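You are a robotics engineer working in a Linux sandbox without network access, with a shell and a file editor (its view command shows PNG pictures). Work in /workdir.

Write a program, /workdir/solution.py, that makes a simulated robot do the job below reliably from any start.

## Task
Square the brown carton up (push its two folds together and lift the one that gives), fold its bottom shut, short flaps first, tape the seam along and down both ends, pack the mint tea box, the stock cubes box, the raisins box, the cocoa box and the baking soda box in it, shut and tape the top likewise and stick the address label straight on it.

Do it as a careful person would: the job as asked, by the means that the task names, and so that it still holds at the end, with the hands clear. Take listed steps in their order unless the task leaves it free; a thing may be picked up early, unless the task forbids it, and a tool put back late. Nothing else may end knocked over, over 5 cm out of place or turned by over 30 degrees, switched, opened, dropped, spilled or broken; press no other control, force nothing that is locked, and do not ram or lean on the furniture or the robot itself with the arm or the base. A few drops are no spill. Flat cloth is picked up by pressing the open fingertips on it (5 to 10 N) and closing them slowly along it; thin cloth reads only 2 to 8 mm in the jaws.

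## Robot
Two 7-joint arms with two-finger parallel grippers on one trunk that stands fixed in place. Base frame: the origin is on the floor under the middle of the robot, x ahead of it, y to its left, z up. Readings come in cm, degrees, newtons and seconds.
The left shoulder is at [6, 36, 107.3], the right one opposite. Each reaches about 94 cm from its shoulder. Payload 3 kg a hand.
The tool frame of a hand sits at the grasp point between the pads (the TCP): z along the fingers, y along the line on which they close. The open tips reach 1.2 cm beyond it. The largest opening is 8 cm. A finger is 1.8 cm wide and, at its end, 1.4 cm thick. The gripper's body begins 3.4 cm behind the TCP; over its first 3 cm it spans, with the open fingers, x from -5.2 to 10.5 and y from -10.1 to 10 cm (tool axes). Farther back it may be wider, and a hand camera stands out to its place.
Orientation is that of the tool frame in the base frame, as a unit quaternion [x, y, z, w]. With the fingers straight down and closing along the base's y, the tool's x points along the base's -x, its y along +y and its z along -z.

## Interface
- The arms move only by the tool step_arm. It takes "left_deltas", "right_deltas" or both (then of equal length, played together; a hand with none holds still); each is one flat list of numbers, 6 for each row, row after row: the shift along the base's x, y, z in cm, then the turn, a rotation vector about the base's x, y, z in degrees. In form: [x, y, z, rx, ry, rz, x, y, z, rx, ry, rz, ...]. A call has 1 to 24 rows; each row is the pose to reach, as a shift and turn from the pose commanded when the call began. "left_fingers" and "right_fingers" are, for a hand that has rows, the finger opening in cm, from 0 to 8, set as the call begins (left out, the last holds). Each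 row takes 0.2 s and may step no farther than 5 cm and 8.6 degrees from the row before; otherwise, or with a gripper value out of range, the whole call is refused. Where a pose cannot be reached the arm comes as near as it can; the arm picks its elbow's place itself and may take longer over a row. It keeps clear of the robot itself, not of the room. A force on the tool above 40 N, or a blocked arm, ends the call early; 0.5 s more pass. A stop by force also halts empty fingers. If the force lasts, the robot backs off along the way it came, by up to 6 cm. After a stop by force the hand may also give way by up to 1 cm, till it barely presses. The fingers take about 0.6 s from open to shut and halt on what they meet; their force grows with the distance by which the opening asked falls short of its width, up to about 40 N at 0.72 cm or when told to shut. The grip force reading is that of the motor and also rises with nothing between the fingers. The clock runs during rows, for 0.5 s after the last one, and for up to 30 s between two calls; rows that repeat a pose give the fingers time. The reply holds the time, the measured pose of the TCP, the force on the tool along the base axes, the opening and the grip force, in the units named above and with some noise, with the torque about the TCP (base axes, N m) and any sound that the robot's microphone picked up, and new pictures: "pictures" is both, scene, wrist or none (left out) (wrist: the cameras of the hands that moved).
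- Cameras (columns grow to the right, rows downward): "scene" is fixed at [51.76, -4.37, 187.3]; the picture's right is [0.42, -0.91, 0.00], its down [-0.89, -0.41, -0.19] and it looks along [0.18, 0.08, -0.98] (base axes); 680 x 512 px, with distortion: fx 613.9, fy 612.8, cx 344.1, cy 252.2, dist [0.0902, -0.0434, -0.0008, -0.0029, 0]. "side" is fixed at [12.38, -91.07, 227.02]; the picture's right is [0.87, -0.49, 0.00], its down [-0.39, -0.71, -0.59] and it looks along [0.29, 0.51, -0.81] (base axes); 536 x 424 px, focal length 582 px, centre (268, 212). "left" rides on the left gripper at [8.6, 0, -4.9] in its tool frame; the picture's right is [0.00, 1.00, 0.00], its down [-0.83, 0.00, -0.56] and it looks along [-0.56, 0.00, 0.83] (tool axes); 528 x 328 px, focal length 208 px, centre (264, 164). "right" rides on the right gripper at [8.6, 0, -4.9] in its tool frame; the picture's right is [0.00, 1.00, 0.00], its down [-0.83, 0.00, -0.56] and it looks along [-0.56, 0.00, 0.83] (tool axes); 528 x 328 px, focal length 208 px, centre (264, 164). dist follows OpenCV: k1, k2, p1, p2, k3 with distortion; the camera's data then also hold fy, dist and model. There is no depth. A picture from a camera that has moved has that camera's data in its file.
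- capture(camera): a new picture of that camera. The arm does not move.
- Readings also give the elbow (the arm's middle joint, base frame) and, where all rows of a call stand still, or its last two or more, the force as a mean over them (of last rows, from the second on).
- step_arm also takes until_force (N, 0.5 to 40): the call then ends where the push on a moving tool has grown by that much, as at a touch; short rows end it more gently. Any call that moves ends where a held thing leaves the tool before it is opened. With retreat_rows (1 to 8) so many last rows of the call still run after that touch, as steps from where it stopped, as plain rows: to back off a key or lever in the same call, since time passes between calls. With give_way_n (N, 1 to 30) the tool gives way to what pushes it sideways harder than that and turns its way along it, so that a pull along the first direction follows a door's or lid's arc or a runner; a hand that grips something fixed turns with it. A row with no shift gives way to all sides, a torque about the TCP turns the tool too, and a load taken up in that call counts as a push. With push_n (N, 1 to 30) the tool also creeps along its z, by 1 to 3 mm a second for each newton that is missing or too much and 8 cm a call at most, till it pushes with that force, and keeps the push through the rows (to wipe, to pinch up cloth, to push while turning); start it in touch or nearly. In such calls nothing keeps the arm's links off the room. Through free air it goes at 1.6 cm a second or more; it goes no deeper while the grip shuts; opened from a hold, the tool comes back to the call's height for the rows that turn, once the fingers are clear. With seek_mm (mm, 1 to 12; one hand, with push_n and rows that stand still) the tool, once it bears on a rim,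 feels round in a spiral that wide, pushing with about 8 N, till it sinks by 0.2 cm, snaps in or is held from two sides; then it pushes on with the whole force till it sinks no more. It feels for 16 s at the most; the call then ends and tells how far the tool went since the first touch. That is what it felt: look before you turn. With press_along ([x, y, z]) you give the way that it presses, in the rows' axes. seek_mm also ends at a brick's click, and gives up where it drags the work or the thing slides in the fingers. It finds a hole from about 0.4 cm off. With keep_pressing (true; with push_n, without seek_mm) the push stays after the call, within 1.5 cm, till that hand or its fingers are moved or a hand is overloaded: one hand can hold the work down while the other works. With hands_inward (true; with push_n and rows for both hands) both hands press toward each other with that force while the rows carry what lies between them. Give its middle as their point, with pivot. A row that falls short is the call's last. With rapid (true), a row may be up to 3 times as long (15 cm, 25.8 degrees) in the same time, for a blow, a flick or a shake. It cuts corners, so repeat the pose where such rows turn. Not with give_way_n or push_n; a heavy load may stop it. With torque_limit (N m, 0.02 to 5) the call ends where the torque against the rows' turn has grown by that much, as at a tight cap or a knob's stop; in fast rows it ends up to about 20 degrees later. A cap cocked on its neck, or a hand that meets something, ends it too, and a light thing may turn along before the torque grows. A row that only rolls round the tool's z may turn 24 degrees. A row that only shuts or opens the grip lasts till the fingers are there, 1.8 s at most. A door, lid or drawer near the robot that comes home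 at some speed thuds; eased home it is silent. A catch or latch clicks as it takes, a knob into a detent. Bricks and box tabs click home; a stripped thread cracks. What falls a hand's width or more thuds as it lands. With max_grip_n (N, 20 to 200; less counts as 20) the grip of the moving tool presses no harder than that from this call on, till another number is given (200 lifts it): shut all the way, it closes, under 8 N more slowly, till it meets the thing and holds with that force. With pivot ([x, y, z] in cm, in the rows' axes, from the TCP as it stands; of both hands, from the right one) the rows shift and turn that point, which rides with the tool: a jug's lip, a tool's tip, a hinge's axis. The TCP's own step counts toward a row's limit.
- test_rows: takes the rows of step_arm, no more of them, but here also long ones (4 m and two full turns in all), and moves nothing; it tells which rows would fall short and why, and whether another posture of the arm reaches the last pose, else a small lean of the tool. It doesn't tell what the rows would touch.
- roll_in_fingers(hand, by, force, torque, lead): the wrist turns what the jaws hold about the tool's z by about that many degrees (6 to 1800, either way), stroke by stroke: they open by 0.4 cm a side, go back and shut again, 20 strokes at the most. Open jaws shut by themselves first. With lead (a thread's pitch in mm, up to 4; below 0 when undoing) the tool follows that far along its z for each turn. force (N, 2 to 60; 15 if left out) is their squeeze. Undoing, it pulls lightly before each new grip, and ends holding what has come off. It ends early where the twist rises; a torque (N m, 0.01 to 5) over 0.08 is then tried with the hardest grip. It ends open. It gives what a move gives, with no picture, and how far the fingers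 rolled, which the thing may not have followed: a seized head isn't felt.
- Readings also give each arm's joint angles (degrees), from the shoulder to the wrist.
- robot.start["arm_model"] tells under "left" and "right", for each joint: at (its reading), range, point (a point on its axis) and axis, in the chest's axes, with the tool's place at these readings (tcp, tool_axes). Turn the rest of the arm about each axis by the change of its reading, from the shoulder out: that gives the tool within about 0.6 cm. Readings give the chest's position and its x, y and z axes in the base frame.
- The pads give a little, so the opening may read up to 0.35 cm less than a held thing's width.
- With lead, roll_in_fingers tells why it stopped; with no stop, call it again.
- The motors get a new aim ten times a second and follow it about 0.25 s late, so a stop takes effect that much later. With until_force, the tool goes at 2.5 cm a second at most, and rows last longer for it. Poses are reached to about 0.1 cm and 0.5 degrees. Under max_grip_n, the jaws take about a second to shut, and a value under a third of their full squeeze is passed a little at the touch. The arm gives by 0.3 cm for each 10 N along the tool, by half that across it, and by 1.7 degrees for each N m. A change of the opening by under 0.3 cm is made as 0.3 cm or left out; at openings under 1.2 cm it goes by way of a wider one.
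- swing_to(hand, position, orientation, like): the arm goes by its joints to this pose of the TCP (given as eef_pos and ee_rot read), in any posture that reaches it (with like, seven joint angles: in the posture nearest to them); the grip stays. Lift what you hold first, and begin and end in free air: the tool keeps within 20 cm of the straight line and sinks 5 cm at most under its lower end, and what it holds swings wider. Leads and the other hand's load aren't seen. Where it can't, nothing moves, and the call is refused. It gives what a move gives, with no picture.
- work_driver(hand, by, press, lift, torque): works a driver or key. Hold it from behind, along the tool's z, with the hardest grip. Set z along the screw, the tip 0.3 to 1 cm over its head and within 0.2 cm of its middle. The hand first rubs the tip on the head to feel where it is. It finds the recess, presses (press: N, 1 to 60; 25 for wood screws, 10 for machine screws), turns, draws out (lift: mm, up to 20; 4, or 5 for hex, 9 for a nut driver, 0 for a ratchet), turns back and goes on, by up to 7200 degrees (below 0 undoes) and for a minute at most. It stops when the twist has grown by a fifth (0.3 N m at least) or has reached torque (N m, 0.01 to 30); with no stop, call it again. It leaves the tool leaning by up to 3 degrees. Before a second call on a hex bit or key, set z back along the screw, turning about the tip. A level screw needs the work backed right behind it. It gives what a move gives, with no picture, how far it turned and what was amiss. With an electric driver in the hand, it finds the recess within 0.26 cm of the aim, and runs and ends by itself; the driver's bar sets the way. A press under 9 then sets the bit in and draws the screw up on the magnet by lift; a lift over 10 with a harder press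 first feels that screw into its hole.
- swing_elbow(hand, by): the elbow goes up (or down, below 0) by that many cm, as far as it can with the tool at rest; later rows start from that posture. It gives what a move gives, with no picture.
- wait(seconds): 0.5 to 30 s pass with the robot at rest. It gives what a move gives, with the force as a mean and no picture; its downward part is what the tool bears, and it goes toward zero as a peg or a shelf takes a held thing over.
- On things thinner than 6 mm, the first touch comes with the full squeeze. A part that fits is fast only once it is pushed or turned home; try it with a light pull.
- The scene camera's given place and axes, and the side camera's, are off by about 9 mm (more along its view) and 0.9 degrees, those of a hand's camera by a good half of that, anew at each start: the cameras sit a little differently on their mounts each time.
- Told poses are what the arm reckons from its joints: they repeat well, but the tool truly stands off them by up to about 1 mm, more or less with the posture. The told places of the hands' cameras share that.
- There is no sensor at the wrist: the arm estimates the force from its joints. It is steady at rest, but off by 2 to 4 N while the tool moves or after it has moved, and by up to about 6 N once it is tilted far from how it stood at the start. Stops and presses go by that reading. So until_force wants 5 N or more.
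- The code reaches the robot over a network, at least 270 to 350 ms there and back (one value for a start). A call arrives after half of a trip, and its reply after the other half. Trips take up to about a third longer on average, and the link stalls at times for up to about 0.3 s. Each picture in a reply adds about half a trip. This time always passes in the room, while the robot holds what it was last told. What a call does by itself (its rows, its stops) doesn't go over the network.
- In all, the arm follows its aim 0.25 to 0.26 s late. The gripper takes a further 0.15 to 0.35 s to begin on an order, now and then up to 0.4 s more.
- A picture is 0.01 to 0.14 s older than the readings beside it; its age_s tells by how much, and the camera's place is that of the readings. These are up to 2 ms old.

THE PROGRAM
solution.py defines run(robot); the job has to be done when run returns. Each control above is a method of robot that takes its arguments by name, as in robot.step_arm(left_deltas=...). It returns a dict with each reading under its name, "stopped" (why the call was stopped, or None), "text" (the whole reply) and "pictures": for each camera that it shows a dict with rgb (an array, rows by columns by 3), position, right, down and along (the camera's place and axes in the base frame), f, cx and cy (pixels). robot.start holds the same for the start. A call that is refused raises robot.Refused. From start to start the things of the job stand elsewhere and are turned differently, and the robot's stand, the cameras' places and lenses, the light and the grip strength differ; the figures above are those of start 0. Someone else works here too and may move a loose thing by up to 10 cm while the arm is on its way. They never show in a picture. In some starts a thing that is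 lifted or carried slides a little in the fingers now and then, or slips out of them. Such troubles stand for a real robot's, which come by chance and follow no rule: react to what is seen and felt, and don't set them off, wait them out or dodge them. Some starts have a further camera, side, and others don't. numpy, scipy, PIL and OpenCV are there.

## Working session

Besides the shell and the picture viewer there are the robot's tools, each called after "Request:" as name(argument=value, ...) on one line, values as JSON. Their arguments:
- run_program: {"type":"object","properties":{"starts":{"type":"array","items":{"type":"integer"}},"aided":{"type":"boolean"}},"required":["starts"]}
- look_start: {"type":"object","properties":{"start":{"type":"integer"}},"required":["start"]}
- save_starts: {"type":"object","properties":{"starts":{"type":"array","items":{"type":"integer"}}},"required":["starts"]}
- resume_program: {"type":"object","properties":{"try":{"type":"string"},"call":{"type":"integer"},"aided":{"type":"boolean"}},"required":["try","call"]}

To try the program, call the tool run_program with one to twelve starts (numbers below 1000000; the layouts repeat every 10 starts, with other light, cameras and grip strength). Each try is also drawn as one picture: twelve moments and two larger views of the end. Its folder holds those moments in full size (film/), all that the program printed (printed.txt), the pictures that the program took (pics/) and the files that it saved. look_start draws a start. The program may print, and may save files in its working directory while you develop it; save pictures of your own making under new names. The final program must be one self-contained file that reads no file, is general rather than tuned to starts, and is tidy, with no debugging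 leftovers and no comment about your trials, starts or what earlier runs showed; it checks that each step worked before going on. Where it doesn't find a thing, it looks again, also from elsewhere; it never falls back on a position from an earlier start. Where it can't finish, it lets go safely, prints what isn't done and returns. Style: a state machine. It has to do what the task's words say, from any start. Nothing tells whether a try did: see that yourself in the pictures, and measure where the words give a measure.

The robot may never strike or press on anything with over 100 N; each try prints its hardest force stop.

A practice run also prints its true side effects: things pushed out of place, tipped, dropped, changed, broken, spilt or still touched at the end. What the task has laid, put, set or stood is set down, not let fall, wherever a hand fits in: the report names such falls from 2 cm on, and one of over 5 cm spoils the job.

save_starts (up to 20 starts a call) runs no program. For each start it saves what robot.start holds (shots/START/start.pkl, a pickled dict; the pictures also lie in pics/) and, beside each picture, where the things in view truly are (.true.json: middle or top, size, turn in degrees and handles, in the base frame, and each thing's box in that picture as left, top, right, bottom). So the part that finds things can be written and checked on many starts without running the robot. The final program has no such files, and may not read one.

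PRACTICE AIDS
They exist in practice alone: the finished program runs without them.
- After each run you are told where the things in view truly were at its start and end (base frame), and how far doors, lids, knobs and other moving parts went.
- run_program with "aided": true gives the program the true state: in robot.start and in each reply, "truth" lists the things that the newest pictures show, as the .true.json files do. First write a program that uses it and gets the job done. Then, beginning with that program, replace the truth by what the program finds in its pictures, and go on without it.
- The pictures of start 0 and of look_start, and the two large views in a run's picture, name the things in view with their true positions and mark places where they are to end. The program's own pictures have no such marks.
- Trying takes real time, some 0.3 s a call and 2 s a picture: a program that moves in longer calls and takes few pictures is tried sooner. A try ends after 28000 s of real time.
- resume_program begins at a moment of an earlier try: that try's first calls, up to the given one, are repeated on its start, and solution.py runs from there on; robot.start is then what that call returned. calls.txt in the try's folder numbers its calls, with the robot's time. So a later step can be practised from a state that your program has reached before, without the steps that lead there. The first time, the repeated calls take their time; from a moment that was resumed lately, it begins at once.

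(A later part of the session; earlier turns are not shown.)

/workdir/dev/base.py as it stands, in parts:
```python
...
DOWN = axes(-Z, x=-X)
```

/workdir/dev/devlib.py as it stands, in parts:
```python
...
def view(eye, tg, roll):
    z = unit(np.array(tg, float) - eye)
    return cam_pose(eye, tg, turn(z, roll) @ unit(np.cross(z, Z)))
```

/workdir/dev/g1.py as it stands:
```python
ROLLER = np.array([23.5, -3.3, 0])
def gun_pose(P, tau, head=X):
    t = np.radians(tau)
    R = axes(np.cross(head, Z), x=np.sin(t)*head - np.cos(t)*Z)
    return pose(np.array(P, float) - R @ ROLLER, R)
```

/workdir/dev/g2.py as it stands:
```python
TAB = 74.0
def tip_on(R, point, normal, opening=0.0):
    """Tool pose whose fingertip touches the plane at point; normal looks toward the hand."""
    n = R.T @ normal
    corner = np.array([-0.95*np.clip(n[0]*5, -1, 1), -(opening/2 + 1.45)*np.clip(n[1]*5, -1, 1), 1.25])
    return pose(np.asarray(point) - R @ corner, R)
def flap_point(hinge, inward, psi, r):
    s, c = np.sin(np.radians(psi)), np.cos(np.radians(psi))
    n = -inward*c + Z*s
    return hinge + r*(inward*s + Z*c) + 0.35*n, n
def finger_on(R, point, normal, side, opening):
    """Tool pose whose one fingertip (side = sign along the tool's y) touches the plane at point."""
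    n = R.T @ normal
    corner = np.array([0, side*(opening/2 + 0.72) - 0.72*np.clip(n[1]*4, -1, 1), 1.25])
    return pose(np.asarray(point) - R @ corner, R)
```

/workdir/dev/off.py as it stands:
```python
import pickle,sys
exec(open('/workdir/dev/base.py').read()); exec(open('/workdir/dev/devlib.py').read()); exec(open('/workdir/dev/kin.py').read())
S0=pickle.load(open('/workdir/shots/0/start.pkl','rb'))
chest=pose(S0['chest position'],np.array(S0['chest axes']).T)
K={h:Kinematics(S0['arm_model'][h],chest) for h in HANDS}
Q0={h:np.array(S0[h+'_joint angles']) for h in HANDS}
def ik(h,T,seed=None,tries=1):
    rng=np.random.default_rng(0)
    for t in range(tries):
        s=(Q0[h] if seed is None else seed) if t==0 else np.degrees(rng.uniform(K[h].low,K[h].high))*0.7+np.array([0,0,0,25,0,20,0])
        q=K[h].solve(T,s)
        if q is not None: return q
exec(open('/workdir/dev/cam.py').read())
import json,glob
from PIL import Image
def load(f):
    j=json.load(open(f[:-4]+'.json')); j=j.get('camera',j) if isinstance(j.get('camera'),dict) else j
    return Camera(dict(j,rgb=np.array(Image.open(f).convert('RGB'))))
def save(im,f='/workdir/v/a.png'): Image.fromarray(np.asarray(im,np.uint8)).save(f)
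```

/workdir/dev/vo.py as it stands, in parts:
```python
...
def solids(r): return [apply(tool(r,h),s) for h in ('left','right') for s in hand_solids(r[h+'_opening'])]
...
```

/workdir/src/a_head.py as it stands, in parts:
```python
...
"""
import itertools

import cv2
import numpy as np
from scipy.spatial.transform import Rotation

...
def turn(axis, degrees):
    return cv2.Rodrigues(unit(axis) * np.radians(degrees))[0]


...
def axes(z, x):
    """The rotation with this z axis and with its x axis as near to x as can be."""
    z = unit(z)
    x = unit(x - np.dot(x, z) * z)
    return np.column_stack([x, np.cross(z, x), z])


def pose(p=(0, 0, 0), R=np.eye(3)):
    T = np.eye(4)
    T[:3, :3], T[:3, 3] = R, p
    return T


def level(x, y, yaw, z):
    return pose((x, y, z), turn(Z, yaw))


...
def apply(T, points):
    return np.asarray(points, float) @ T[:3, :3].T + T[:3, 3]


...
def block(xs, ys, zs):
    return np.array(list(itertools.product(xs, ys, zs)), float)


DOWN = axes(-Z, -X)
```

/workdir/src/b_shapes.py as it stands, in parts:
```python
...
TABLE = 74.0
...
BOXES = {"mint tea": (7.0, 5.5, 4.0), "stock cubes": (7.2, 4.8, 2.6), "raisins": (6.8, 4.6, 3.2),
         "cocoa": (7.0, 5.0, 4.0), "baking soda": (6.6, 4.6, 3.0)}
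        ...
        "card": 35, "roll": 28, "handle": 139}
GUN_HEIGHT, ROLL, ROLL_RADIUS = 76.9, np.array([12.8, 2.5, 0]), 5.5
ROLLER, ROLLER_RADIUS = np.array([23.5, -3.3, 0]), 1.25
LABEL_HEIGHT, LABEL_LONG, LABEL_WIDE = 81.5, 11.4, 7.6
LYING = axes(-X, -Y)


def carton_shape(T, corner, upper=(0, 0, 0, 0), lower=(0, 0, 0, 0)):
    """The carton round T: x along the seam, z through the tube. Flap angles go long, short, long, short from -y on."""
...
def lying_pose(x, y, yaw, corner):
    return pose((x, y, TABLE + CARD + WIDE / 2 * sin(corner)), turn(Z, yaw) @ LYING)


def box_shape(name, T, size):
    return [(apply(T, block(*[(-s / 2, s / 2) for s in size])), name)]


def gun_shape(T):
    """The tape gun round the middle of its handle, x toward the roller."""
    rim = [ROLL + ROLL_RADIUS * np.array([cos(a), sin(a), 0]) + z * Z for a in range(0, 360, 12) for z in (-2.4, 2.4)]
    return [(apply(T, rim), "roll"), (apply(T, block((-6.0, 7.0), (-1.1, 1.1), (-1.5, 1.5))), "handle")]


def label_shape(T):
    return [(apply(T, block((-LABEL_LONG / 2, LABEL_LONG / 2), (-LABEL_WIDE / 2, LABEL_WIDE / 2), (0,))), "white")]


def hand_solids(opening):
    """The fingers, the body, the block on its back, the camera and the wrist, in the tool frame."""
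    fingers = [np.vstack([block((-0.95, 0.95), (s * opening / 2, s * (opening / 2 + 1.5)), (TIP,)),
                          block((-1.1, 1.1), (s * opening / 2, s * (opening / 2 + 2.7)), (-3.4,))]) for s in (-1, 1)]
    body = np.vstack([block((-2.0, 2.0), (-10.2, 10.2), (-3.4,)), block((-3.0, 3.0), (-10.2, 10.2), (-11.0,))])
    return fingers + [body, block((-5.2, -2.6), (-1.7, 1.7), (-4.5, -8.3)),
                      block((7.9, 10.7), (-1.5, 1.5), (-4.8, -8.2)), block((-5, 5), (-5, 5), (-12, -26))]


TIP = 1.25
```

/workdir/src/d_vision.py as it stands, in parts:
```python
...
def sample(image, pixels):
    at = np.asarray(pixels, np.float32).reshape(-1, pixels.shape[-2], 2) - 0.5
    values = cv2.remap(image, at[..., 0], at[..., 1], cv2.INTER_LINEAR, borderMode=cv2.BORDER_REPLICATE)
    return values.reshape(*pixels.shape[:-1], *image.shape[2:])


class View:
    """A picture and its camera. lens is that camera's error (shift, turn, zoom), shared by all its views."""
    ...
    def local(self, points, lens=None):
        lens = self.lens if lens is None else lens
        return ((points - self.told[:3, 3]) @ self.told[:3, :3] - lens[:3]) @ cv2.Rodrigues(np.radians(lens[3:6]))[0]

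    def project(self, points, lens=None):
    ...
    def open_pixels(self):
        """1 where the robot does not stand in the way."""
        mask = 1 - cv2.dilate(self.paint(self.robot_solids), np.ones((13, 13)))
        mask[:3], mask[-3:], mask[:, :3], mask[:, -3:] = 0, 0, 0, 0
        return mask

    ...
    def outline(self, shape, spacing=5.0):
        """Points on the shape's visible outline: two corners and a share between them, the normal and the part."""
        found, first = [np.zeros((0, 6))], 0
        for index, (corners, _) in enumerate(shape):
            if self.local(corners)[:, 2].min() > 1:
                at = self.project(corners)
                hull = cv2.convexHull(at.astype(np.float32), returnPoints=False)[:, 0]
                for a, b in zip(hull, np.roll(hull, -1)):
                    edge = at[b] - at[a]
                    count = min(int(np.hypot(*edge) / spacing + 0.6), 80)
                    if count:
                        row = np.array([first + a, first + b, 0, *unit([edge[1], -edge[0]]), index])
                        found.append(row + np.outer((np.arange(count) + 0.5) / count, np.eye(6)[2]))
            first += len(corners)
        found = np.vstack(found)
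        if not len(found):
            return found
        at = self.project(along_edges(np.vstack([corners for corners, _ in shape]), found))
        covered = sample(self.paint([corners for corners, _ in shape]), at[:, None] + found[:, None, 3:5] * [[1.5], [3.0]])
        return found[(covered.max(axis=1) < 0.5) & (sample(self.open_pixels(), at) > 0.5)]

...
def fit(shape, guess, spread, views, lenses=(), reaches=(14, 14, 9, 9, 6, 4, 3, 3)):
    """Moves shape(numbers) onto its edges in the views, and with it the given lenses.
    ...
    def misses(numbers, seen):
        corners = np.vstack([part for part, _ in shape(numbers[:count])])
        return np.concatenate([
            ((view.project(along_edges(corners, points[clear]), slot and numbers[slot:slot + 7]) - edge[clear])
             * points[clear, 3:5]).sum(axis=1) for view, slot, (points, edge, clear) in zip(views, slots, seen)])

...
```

View /workdir/v/a.png

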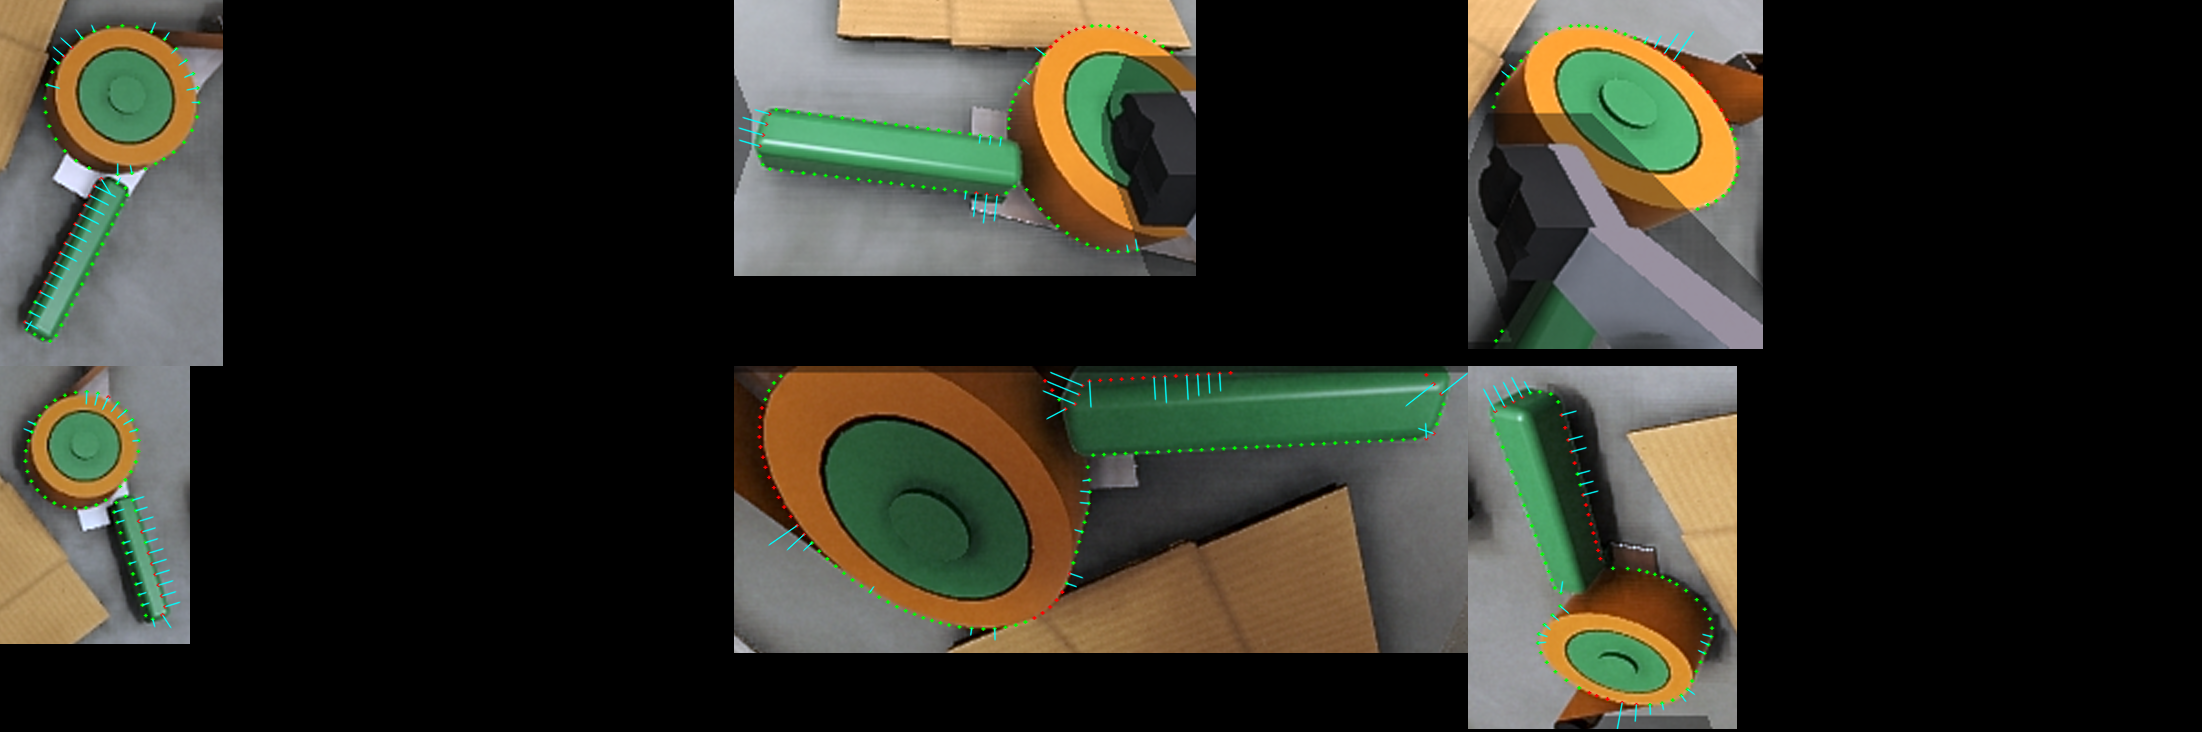

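```bash
cd /workdir/dev; cat > t.py <<'E'
exec(open('off.py').read()); exec(open('g1.py').read()); exec(open('g2.py').read())
def ok(h,T): return ik(h,T,seed=np.array([0,40,0,70,60,80,-45.]),tries=6) is not None
def far(h,f,cy,th):
    lo,hi=55,85
    for _ in range(6):
        m=(lo+hi)/2
        if all(ok(h,pose([m,cy,0],turn(Z,th))@T) for T in f): lo=m
        else: hi=m
    return round(lo)
tape=[gun_pose([x,0,z],0)@pose([6,0,-0.2],DOWN) for x,z in((14.5,86),(14.5,94))]
def short(s,lean,roll): return [pose([16,0,z],turn(X,-s*roll)@turn(Y,-lean)@axes(-Z,x=s*Y)) for z in(82,98)]
for cy in(-12,-2,6,14):
  for th in(0,-15,-30):
    print(cy,th,'tape',far('right',tape,cy,th),'shortR',[far('right',short(-1,l,r),cy,th) for l,r in((0,0),(10,0),(10,20))],'shortL',[far('left',short(1,l,r),cy,th) for l,r in((0,0),(10,0),(10,20))],'hold',far('left',[pose([6,5,93],turn(X,-45)@axes(-Z,x=Y))],cy,th))
E
python3 t.py
```

```text
-12 0 tape 68 shortR [66, 70, 71] shortL [55, 57, 62] hold 75
-12 -15 tape 74 shortR [67, 71, 74] shortL [55, 55, 58] hold 70
-12 -30 tape 80 shortR [70, 73, 77] shortL [55, 55, 55] hold 64
-2 0 tape 67 shortR [62, 65, 68] shortL [60, 63, 67] hold 78
-2 -15 tape 73 shortR [64, 67, 71] shortL [58, 62, 64] hold 73
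-2 -30 tape 79 shortR [67, 70, 75] shortL [57, 62, 62] hold 68
6 0 tape 65 shortR [57, 61, 65] shortL [63, 67, 70] hold 79
6 -15 tape 71 shortR [60, 63, 68] shortL [62, 66, 67] hold 74
6 -30 tape 77 shortR [64, 66, 72] shortL [62, 66, 66] hold 70
14 0 tape 62 shortR [55, 55, 60] shortL [66, 70, 72] hold 80
14 -15 tape 68 shortR [55, 58, 64] shortL [65, 70, 70] hold 75
14 -30 tape 74 shortR [60, 62, 68] shortL [66, 70, 68] hold 70
```

```bash
cd /workdir/src && python3 - <<'E'
s=open('a_head.py').read()
s=s.replace("import itertools\n","import itertools\nimport re\n").replace("from scipy.spatial","from scipy.optimize import nnls\nfrom scipy.spatial")
s=s.replace('''DOWN = axes(-Z, -X)
''','''def distance(a, b):
    """The distance between two convex solids, each given by its corners; 0 where they overlap."""
    middle, weight = a.mean(axis=0), 300.0
    sums = weight * np.repeat(np.eye(2), [len(a), len(b)], axis=1)
    return nnls(np.vstack([np.vstack([a - middle, middle - b]).T, sums]), [0, 0, 0, weight, weight], maxiter=2000)[1]


def clearance(solids, others):
    return min((distance(a, b) for a in solids for b in others), default=np.inf)


DOWN = axes(-Z, -X)
''')
open('a_head.py','w').write(s)
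s=open('b_shapes.py').read()
s=s.replace("np.array([12.8, 2.5, 0]), 5.5","np.array([13.0, 2.6, 0]), 5.45").replace("block((-6.0, 7.0), (-1.1, 1.1), (-1.5, 1.5))","block((-5.9, 6.9), (-0.9, 0.9), (-1.6, 1.5))")
s=s.replace('''

TIP = 1.25
''','''

def solids_of(shape):
    return [corners for corners, _ in shape]


def hand_at(opening, *poses):
    """The room that a hand takes up at a pose, or on a straight way through several."""
    return [np.vstack([apply(T, solid) for T in poses]) for solid in hand_solids(opening)]


def tip_on(R, point, normal, opening=0.0, finger=0):
    """The pose at which the fingertips, or the one on this side of the tool's y, touch a plane at a point."""
    facing = np.clip(5 * R.T @ normal, -1, 1)
    middle, half = (finger * (opening + FINGER) / 2, FINGER / 2) if finger else (0, opening / 2 + FINGER)
    return pose(point - R @ [-0.95 * facing[0], middle - half * facing[1], TIP], R)
''').replace("LYING = axes(-X, -Y)\n","LYING = axes(-X, -Y)\nTIP, FINGER = 1.25, 1.45\n").replace("opening / 2 + 1.5","opening / 2 + FINGER")
open('b_shapes.py','w').write(s)
s=open('d_vision.py').read()
s=s.replace("np.vstack([corners for corners, _ in shape])","np.vstack(solids_of(shape))").replace("[corners for corners, _ in shape]","solids_of(shape)").replace("np.vstack([part for part, _ in shape(numbers[:count])])","np.vstack(solids_of(shape(numbers[:count])))")
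s+='''
def search(view, shape, guess, radius, turns, keep=3):
    """The likeliest places for shape(x, y, yaw, ...) within radius of the guess, turned from it by one of turns."""
    cell, around = 0.5, np.array(guess[:2])
    corners = np.vstack(solids_of(shape(guess)))
    height = corners[:, 2].mean()
    eye = apply(view.told, view.lens[:3])
    half, shifts = int((np.abs(corners[:, :2] - around).max() * 1.5 + 3) / cell), int(radius / cell)
    ticks = np.arange(-half - shifts, half + shifts + 1) * cell
    grid = np.stack(np.broadcast_arrays(around[0] + ticks, around[1] + ticks[:, None], height), axis=-1)
    pixels = view.project(grid)
    seen = sample(view.open_pixels(), pixels) * (view.local(grid)[..., 2] > 1)
    maps = {tint: ((sample(view.tint(tint), pixels) - 0.15) * seen).astype(np.float32) for _, tint in shape(guess)}
    scores = []
    for by in turns:
        masks = {tint: np.zeros((2 * half + 1,) * 2, np.float32) for tint in maps}
        for part, tint in shape([*around, guess[2] + by, *guess[3:]]):
            cast = eye + (part - eye) * (eye[2] - height) / np.maximum(eye[2] - part[:, 2:], 3)
            cv2.fillConvexPoly(masks[tint], cv2.convexHull(np.round((cast[:, :2] - around) / cell + half).astype(np.int32)), 1)
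        whole = np.max(list(masks.values()), axis=0)
        rings = {tint: cv2.dilate(mask, np.ones((7, 7))) * (1 - whole) for tint, mask in masks.items()}
        scores.append(sum(cv2.matchTemplate(maps[tint], masks[tint] / max(masks[tint].sum(), 1) - rings[tint] / max(rings[tint].sum(), 1),
                                            cv2.TM_CCORR) for tint in maps) / len(maps))
    scores, places = np.array(scores), []
    for _ in range(keep):
        k, row, column = np.unravel_index(np.argmax(scores), scores.shape)
        if scores[k, row, column] > 0.08:
            places.append((np.array([*(around + (np.array([column, row]) - shifts) * cell), guess[2] + turns[k], *guess[3:]]),
                           scores[k, row, column]))
        scores[:, max(row - 8, 0):row + 9, max(column - 8, 0):column + 9] = 0
    return places


def front_edge(view):
    """The x of the table's front edge: the line across which the colour changes most."""
    xs = np.arange(42, 64, 0.25)
    pixels = view.project(np.stack(np.broadcast_arrays(xs, np.arange(-50, 40.0)[:, None], TABLE), axis=-1))
    colours, seen = np.log(sample(view.rgb, pixels) + 10), sample(view.open_pixels(), pixels) > 0.5
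    changes, usable = colours[:, 4:] - colours[:, :-4], seen[:, 4:] & seen[:, :-4]
    strength = [np.median(np.linalg.norm(cv2.blur(changes[usable[:, k], k], (1, 5)), axis=1)) if usable[:, k].sum() > 10 else 0
                for k in range(len(xs) - 4)]
    return xs[2 + int(np.argmax(strength))]

'''
open('d_vision.py','w').write(s)
E
cat > /workdir/dev/t.py <<'E'
exec(open('/workdir/dev/vo.py').read())
def truth(s):
    T={}
    for ss in (s%10,s%10+10):
      for j in glob.glob(f'../shots/{ss}/pics/*.true.json'):
        for t in json.load(open(j))['things']: T.setdefault(t['name'],t)
    return T
for s in range(20):
    S=pickle.load(open(f'../shots/{s}/start.pkl','rb')); T=truth(s); t0=time.time()
    v=View(S['pictures']['scene'],np.zeros(7),solids(S)); out=[]
    def best(sh,guess,rad,turns,spread,tr):
        R=[]
        for g,sc in search(v,sh,guess,rad,turns):
            p,q=fit(sh,g,spread,[v],reaches=(6,6,4,3)); R.append((sc*q,sc,q,p))
        if not R: return 'NONE'
        R.sort(key=lambda r:-r[0]); e=np.linalg.norm(R[0][3][:2]-tr[:2]) if tr is not None else -1
        return f"{e:.1f}({R[0][0]:.2f}|{R[1][0] if len(R)>1 else 0:.2f})"
    out.append(best(lambda p: carton_shape(lying_pose(*p,2),2),[70,4,0],25,range(-40,41,5),[3,3,5],np.array(T['brown carton back wall']['centre'][:2])/37*22+np.array(T['brown carton left wall']['centre'][:2])/37*15))
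    out.append(best(lambda p: gun_shape(level(*p,GUN_HEIGHT)),[66,-25,0],25,range(-45,46,5),[2,2,8],np.array(T['green tape gun']['handles'][0]) if 'green tape gun' in T else None))
    out.append(best(lambda p: label_shape(level(*p,LABEL_HEIGHT)),[66,-38,0],20,range(-40,41,8),[2,2,8],np.array(T['address label']['centre'])))
    for n,size in BOXES.items():
        out.append(best(lambda p: box_shape(n,level(*p,TABLE+size[2]/2),size),[72,30,0],27,range(0,180,12),[2,2,15],np.array(T[n+' box']['centre'])))
    print(s,front_edge(v),*out,round(time.time()-t0,1))
E
cd /workdir/dev; python3 t.py
```

```text
0 55.75 0.4(0.41|0.12) 0.6(0.28|0.07) 0.9(0.34|0.00) 0.6(0.14|0.00) 0.4(0.29|0.07) 1.0(0.17|0.00) 0.6(0.34|0.00) 0.7(0.32|0.00) 0.4
1 58.0 0.9(0.36|0.15) 26.3(0.01|0.01) 25.9(0.00|0.00) 0.9(0.14|0.00) 0.9(0.15|0.07) 0.9(0.16|0.00) 1.0(0.33|0.08) 1.0(0.36|0.00) 0.4
2 58.75 2.6(0.42|0.12) 2.9(0.27|0.09) 2.5(0.27|0.07) 2.4(0.15|0.00) 2.7(0.31|0.07) 2.4(0.21|0.00) 2.5(0.34|0.05) 2.5(0.27|0.04) 0.4
3 59.25 0.8(0.33|0.11) 0.9(0.26|0.06) 0.8(0.38|0.09) 1.0(0.14|0.00) 1.2(0.38|0.00) 1.2(0.12|0.00) 1.0(0.36|0.07) 1.2(0.26|0.00) 0.4
4 51.75 0.8(0.44|0.13) 1.0(0.26|0.08) 0.7(0.37|0.05) 1.1(0.14|0.00) 1.1(0.28|0.07) 1.0(0.16|0.00) 1.1(0.33|0.05) 1.0(0.31|0.00) 0.4
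5 60.5 3.2(0.38|0.11) 3.5(0.18|0.12) 3.6(0.35|0.04) 2.6(0.19|0.00) 17.2(0.07|0.00) 2.8(0.14|0.00) 2.8(0.29|0.00) 3.0(0.33|0.00) 0.4
6 51.5 1.4(0.24|0.13) 20.5(0.00|0.00) 24.7(0.08|0.07) 1.3(0.15|0.00) 1.6(0.27|0.07) 1.4(0.16|0.00) 1.5(0.31|0.07) 1.4(0.33|0.00) 0.4
7 54.75 1.6(0.42|0.12) -1.0(0.23|0.07) 1.6(0.29|0.05) 1.5(0.19|0.00) 1.3(0.30|0.07) 1.4(0.19|0.00) 1.5(0.26|0.05) 1.4(0.27|0.00) 0.4
8 50.5 0.5(0.28|0.12) 1.1(0.22|0.05) 1.0(0.34|0.06) 0.7(0.16|0.00) 0.2(0.32|0.07) 0.7(0.21|0.00) 0.6(0.30|0.00) 0.7(0.31|0.00) 0.4
9 52.25 1.9(0.23|0.14) 37.4(0.01|0.01) 1.8(0.27|0.07) 1.9(0.14|0.00) 1.7(0.28|0.07) 1.7(0.17|0.00) 1.8(0.37|0.06) 1.9(0.33|0.00) 0.4
10 57.25 2.0(0.30|0.10) 2.1(0.24|0.06) 1.5(0.39|0.06) 1.8(0.14|0.00) 1.8(0.23|0.07) 2.0(0.19|0.00) 1.7(0.23|0.05) 1.9(0.32|0.00) 0.4
11 52.0 0.5(0.26|0.08) 0.5(0.21|0.04) 0.1(0.37|0.09) 1.3(0.11|0.00) 1.5(0.32|0.07) 1.4(0.17|0.00) 1.4(0.29|0.09) 1.0(0.34|0.00) 0.5
12 56.25 0.5(0.36|0.10) 0.3(0.20|0.11) 0.8(0.31|0.00) 0.7(0.16|0.00) 0.6(0.28|0.08) 0.9(0.19|0.00) 0.7(0.35|0.07) 0.5(0.26|0.00) 0.4
13 59.0 0.7(0.19|0.07) 1.3(0.14|0.10) 1.2(0.32|0.06) 0.1(0.11|0.00) 0.3(0.34|0.00) 1.2(0.10|0.00) 0.1(0.29|0.00) 0.5(0.30|0.00) 0.4
14 50.5 2.3(0.28|0.13) 28.0(0.02|0.01) 2.3(0.20|0.05) 2.2(0.18|0.02) 22.1(0.07|0.06) 2.1(0.19|0.00) 2.5(0.35|0.00) 2.4(0.32|0.00) 0.5
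15 53.75 2.4(0.45|0.14) 2.4(0.27|0.07) 2.1(0.32|0.05) 2.8(0.12|0.00) 2.9(0.20|0.07) 2.5(0.18|0.00) 2.7(0.17|0.05) 2.4(0.34|0.00) 0.4
16 50.75 1.0(0.23|0.11) 20.3(0.01|0.01) 0.8(0.18|0.14) 19.2(0.00|0.00) 51.2(0.08|0.00) 0.8(0.09|0.00) 43.4(0.09|0.00) 0.7(0.32|0.00) 0.4
17 53.75 2.7(0.25|0.07) -1.0(0.22|0.08) 3.1(0.33|0.05) 2.3(0.13|0.00) 1.8(0.24|0.07) 2.0(0.17|0.00) 2.1(0.25|0.05) 1.7(0.35|0.00) 0.4
18 49.75 1.3(0.14|0.12) 25.1(0.00|0.00) 2.5(0.14|0.06) 1.7(0.14|0.00) 1.8(0.30|0.07) 1.5(0.14|0.00) 1.6(0.24|0.06) 1.5(0.31|0.00) 0.4
19 51.5 0.6(0.37|0.08) 0.7(0.31|0.08) 0.5(0.40|0.07) 0.5(0.16|0.00) 0.3(0.30|0.07) 0.3(0.19|0.00) 0.4(0.35|0.07) 0.4(0.33|0.00) 0.5
```

```bash
cd /workdir; ls; ls src dev runs; wc -l src/* dev/*.py; cat src/a_head.py src/b_shapes.py
```

```text
__pycache__
dev
pics
runs
shots
solution.py
src
start0
v
dev:
base.py
cam.py
devlib.py
e1.py
e10.py
e11.py
e12.py
e13.py
e14.py
e15.py
e16.py
e17.py
e18.py
e19.py
e2.py
e20.py
e21.py
e22.py
e23.py
e3.py
e4.py
e5.py
e6.py
e7.py
e8.py
e9.py
fitcam.py
g1.py
g2.py
kin.py
lay.py
lens.pkl
mk.sh
mont.py
off.py
t.py
vo.py

runs:
002_start3
003_start0
004_start1
005_start1
006_start1
007_start1
008_start1
009_start1
010_start1
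011_start1
012_start1
013_start1
014_start1
015_start1
016_start1
017_start1
018_start1
019_start1
020_start1
021_start1
022_start1
023_start1
024_start1
025_start1
026_start1
027_start1
028_start1
029_start1
030_start1
031_start1
032_start1
033_start1
034_start1
035_start0
035_start1
035_start2
035_start3
035_start4
035_start5
035_start6
035_start7
035_start8
035_start9
036_start1
037_start0
037_start2
037_start8

src:
a_head.py
b_shapes.py
d_vision.py
   98 src/a_head.py
   77 src/b_shapes.py
  205 src/d_vision.py
   54 dev/base.py
   36 dev/cam.py
  100 dev/devlib.py
   23 dev/e1.py
   33 dev/e10.py
   26 dev/e11.py
   39 dev/e12.py
   22 dev/e13.py
   18 dev/e14.py
   27 dev/e15.py
    8 dev/e16.py
   21 dev/e17.py
   14 dev/e18.py
   11 dev/e19.py
   28 dev/e2.py
   11 dev/e20.py
   14 dev/e21.py
   25 dev/e22.py
   18 dev/e23.py
   30 dev/e3.py
   14 dev/e4.py
   31 dev/e5.py
   22 dev/e6.py
   24 dev/e7.py
   51 dev/e8.py
   32 dev/e9.py
   26 dev/fitcam.py
    5 dev/g1.py
   15 dev/g2.py
   45 dev/kin.py
   18 dev/lay.py
   21 dev/mont.py
   19 dev/off.py
   23 dev/t.py
   31 dev/vo.py
 1315 total
"""Makes up a carton, packs it, tapes it and labels it with a two-armed robot.

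Lengths are in cm, angles in degrees and forces in N; poses are 4 x 4 matrices in the base frame.
The file holds, in this order: geometry, the shapes of the things, the arms, vision, and the job as a state machine.
"""
import itertools
import re

import cv2
import numpy as np
from scipy.optimize import nnls
from scipy.spatial.transform import Rotation

# ---------------------------------------------------------------------------------------------------------- geometry

X, Y, Z = np.eye(3)


def unit(v):
    return np.asarray(v, float) / np.linalg.norm(v)


def turn(axis, degrees):
    return cv2.Rodrigues(unit(axis) * np.radians(degrees))[0]


def rotvec(R):
    return np.degrees(Rotation.from_matrix(R).as_rotvec())


def axes(z, x):
    """The rotation with this z axis and with its x axis as near to x as can be."""
    z = unit(z)
    x = unit(x - np.dot(x, z) * z)
    return np.column_stack([x, np.cross(z, x), z])


def pose(p=(0, 0, 0), R=np.eye(3)):
    T = np.eye(4)
    T[:3, :3], T[:3, 3] = R, p
    return T


def level(x, y, yaw, z):
    return pose((x, y, z), turn(Z, yaw))


def yaw_of(T):
    return np.degrees(np.arctan2(T[1, 0], T[0, 0]))


def apply(T, points):
    return np.asarray(points, float) @ T[:3, :3].T + T[:3, 3]


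def shifted(T, by):
    return pose(T[:3, 3] + by, T[:3, :3])


def gap(A, B):
    """The distance and the angle between two poses."""
    return np.linalg.norm(B[:3, 3] - A[:3, 3]), np.linalg.norm(rotvec(B[:3, :3] @ A[:3, :3].T))


def blend(A, B, share):
    swing = cv2.Rodrigues(np.radians(share * rotvec(B[:3, :3] @ A[:3, :3].T)))[0]
    return pose(A[:3, 3] + share * (B[:3, 3] - A[:3, 3]), swing @ A[:3, :3])


def sin(degrees):
    return np.sin(np.radians(degrees))


def cos(degrees):
    return np.cos(np.radians(degrees))


def wrap(angle, period=360):
    return (angle + period / 2) % period - period / 2


def block(xs, ys, zs):
    return np.array(list(itertools.product(xs, ys, zs)), float)


def distance(a, b):
    """The distance between two convex solids, each given by its corners; 0 where they overlap."""
    middle, weight = a.mean(axis=0), 300.0
    sums = weight * np.repeat(np.eye(2), [len(a), len(b)], axis=1)
    return nnls(np.vstack([np.vstack([a - middle, middle - b]).T, sums]), [0, 0, 0, weight, weight], maxiter=2000)[1]


def clearance(solids, others):
    return min((distance(a, b) for a in solids for b in others), default=np.inf)


DOWN = axes(-Z, -X)

# ------------------------------------------------------------------------------------------------------------ shapes
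# A shape is a list of convex parts, each given by its corners and its tint.

TABLE = 74.0
LONG, WIDE, HIGH, FLAP, CARD = 22.0, 15.0, 10.1, 7.6, 0.35
LONG_HINGE, SHORT_HINGE = HIGH / 2, HIGH / 2 - 0.3
TOP = LONG_HINGE + CARD / 2
BOXES = {"mint tea": (7.0, 5.5, 4.0), "stock cubes": (7.2, 4.8, 2.6), "raisins": (6.8, 4.6, 3.2),
         "cocoa": (7.0, 5.0, 4.0), "baking soda": (6.6, 4.6, 3.0)}
HUES = {"mint tea": 134, "stock cubes": 49, "raisins": -77, "cocoa": 17, "baking soda": -138,
        "card": 35, "roll": 28, "handle": 139}
GUN_HEIGHT, ROLL, ROLL_RADIUS = 76.9, np.array([13.0, 2.6, 0]), 5.45
ROLLER, ROLLER_RADIUS = np.array([23.5, -3.3, 0]), 1.25
LABEL_HEIGHT, LABEL_LONG, LABEL_WIDE = 81.5, 11.4, 7.6
LYING = axes(-X, -Y)
TIP, FINGER = 1.25, 1.45


def carton_shape(T, corner, upper=(0, 0, 0, 0), lower=(0, 0, 0, 0)):
    """The carton round T: x along the seam, z through the tube. Flap angles go long, short, long, short from -y on."""
    side = WIDE * np.array([cos(corner), sin(corner), 0])
    corners = np.array([0 * X, LONG * X, LONG * X + side, side]) - (LONG * X + side) / 2
    parts = []
    for k, (length, hinge) in enumerate(2 * [(LONG, LONG_HINGE), (WIDE, SHORT_HINGE)]):
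        along = unit(corners[(k + 1) % 4] - corners[k])
        inward = np.cross(Z, along)
        middle = corners[k] + along * length / 2 - inward * CARD / 2
        parts.append(middle + block((-length / 2, length / 2), (-CARD / 2, CARD / 2), (-hinge, hinge)) @ [along, inward, Z])
        half = length / 2 - 0.3
        for up, angle in ((Z, upper[k]), (-Z, lower[k])):
            frame = [along, inward * cos(angle) - up * sin(angle), up * cos(angle) + inward * sin(angle)]
            parts.append(middle + up * hinge + block((-half, half), (-CARD / 2, CARD / 2), (0, FLAP)) @ frame)
    return [(apply(T, part), "card") for part in parts]


def lying_pose(x, y, yaw, corner):
    return pose((x, y, TABLE + CARD + WIDE / 2 * sin(corner)), turn(Z, yaw) @ LYING)


def box_shape(name, T, size):
    return [(apply(T, block(*[(-s / 2, s / 2) for s in size])), name)]


def gun_shape(T):
    """The tape gun round the middle of its handle, x toward the roller."""
    rim = [ROLL + ROLL_RADIUS * np.array([cos(a), sin(a), 0]) + z * Z for a in range(0, 360, 12) for z in (-2.4, 2.4)]
    return [(apply(T, rim), "roll"), (apply(T, block((-5.9, 6.9), (-0.9, 0.9), (-1.6, 1.5))), "handle")]


def label_shape(T):
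    return [(apply(T, block((-LABEL_LONG / 2, LABEL_LONG / 2), (-LABEL_WIDE / 2, LABEL_WIDE / 2), (0,))), "white")]


def hand_solids(opening):
    """The fingers, the body, the block on its back, the camera and the wrist, in the tool frame."""
    fingers = [np.vstack([block((-0.95, 0.95), (s * opening / 2, s * (opening / 2 + FINGER)), (TIP,)),
                          block((-1.1, 1.1), (s * opening / 2, s * (opening / 2 + 2.7)), (-3.4,))]) for s in (-1, 1)]
    body = np.vstack([block((-2.0, 2.0), (-10.2, 10.2), (-3.4,)), block((-3.0, 3.0), (-10.2, 10.2), (-11.0,))])
    return fingers + [body, block((-5.2, -2.6), (-1.7, 1.7), (-4.5, -8.3)),
                      block((7.9, 10.7), (-1.5, 1.5), (-4.8, -8.2)), block((-5, 5), (-5, 5), (-12, -26))]


def solids_of(shape):
    return [corners for corners, _ in shape]


def hand_at(opening, *poses):
    """The room that a hand takes up at a pose, or on a straight way through several."""
    return [np.vstack([apply(T, solid) for T in poses]) for solid in hand_solids(opening)]


def tip_on(R, point, normal, opening=0.0, finger=0):
    """The pose at which the fingertips, or the one on this side of the tool's y, touch a plane at a point."""
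    facing = np.clip(5 * R.T @ normal, -1, 1)
    middle, half = (finger * (opening + FINGER) / 2, FINGER / 2) if finger else (0, opening / 2 + FINGER)
    return pose(point - R @ [-0.95 * facing[0], middle - half * facing[1], TIP], R)
```

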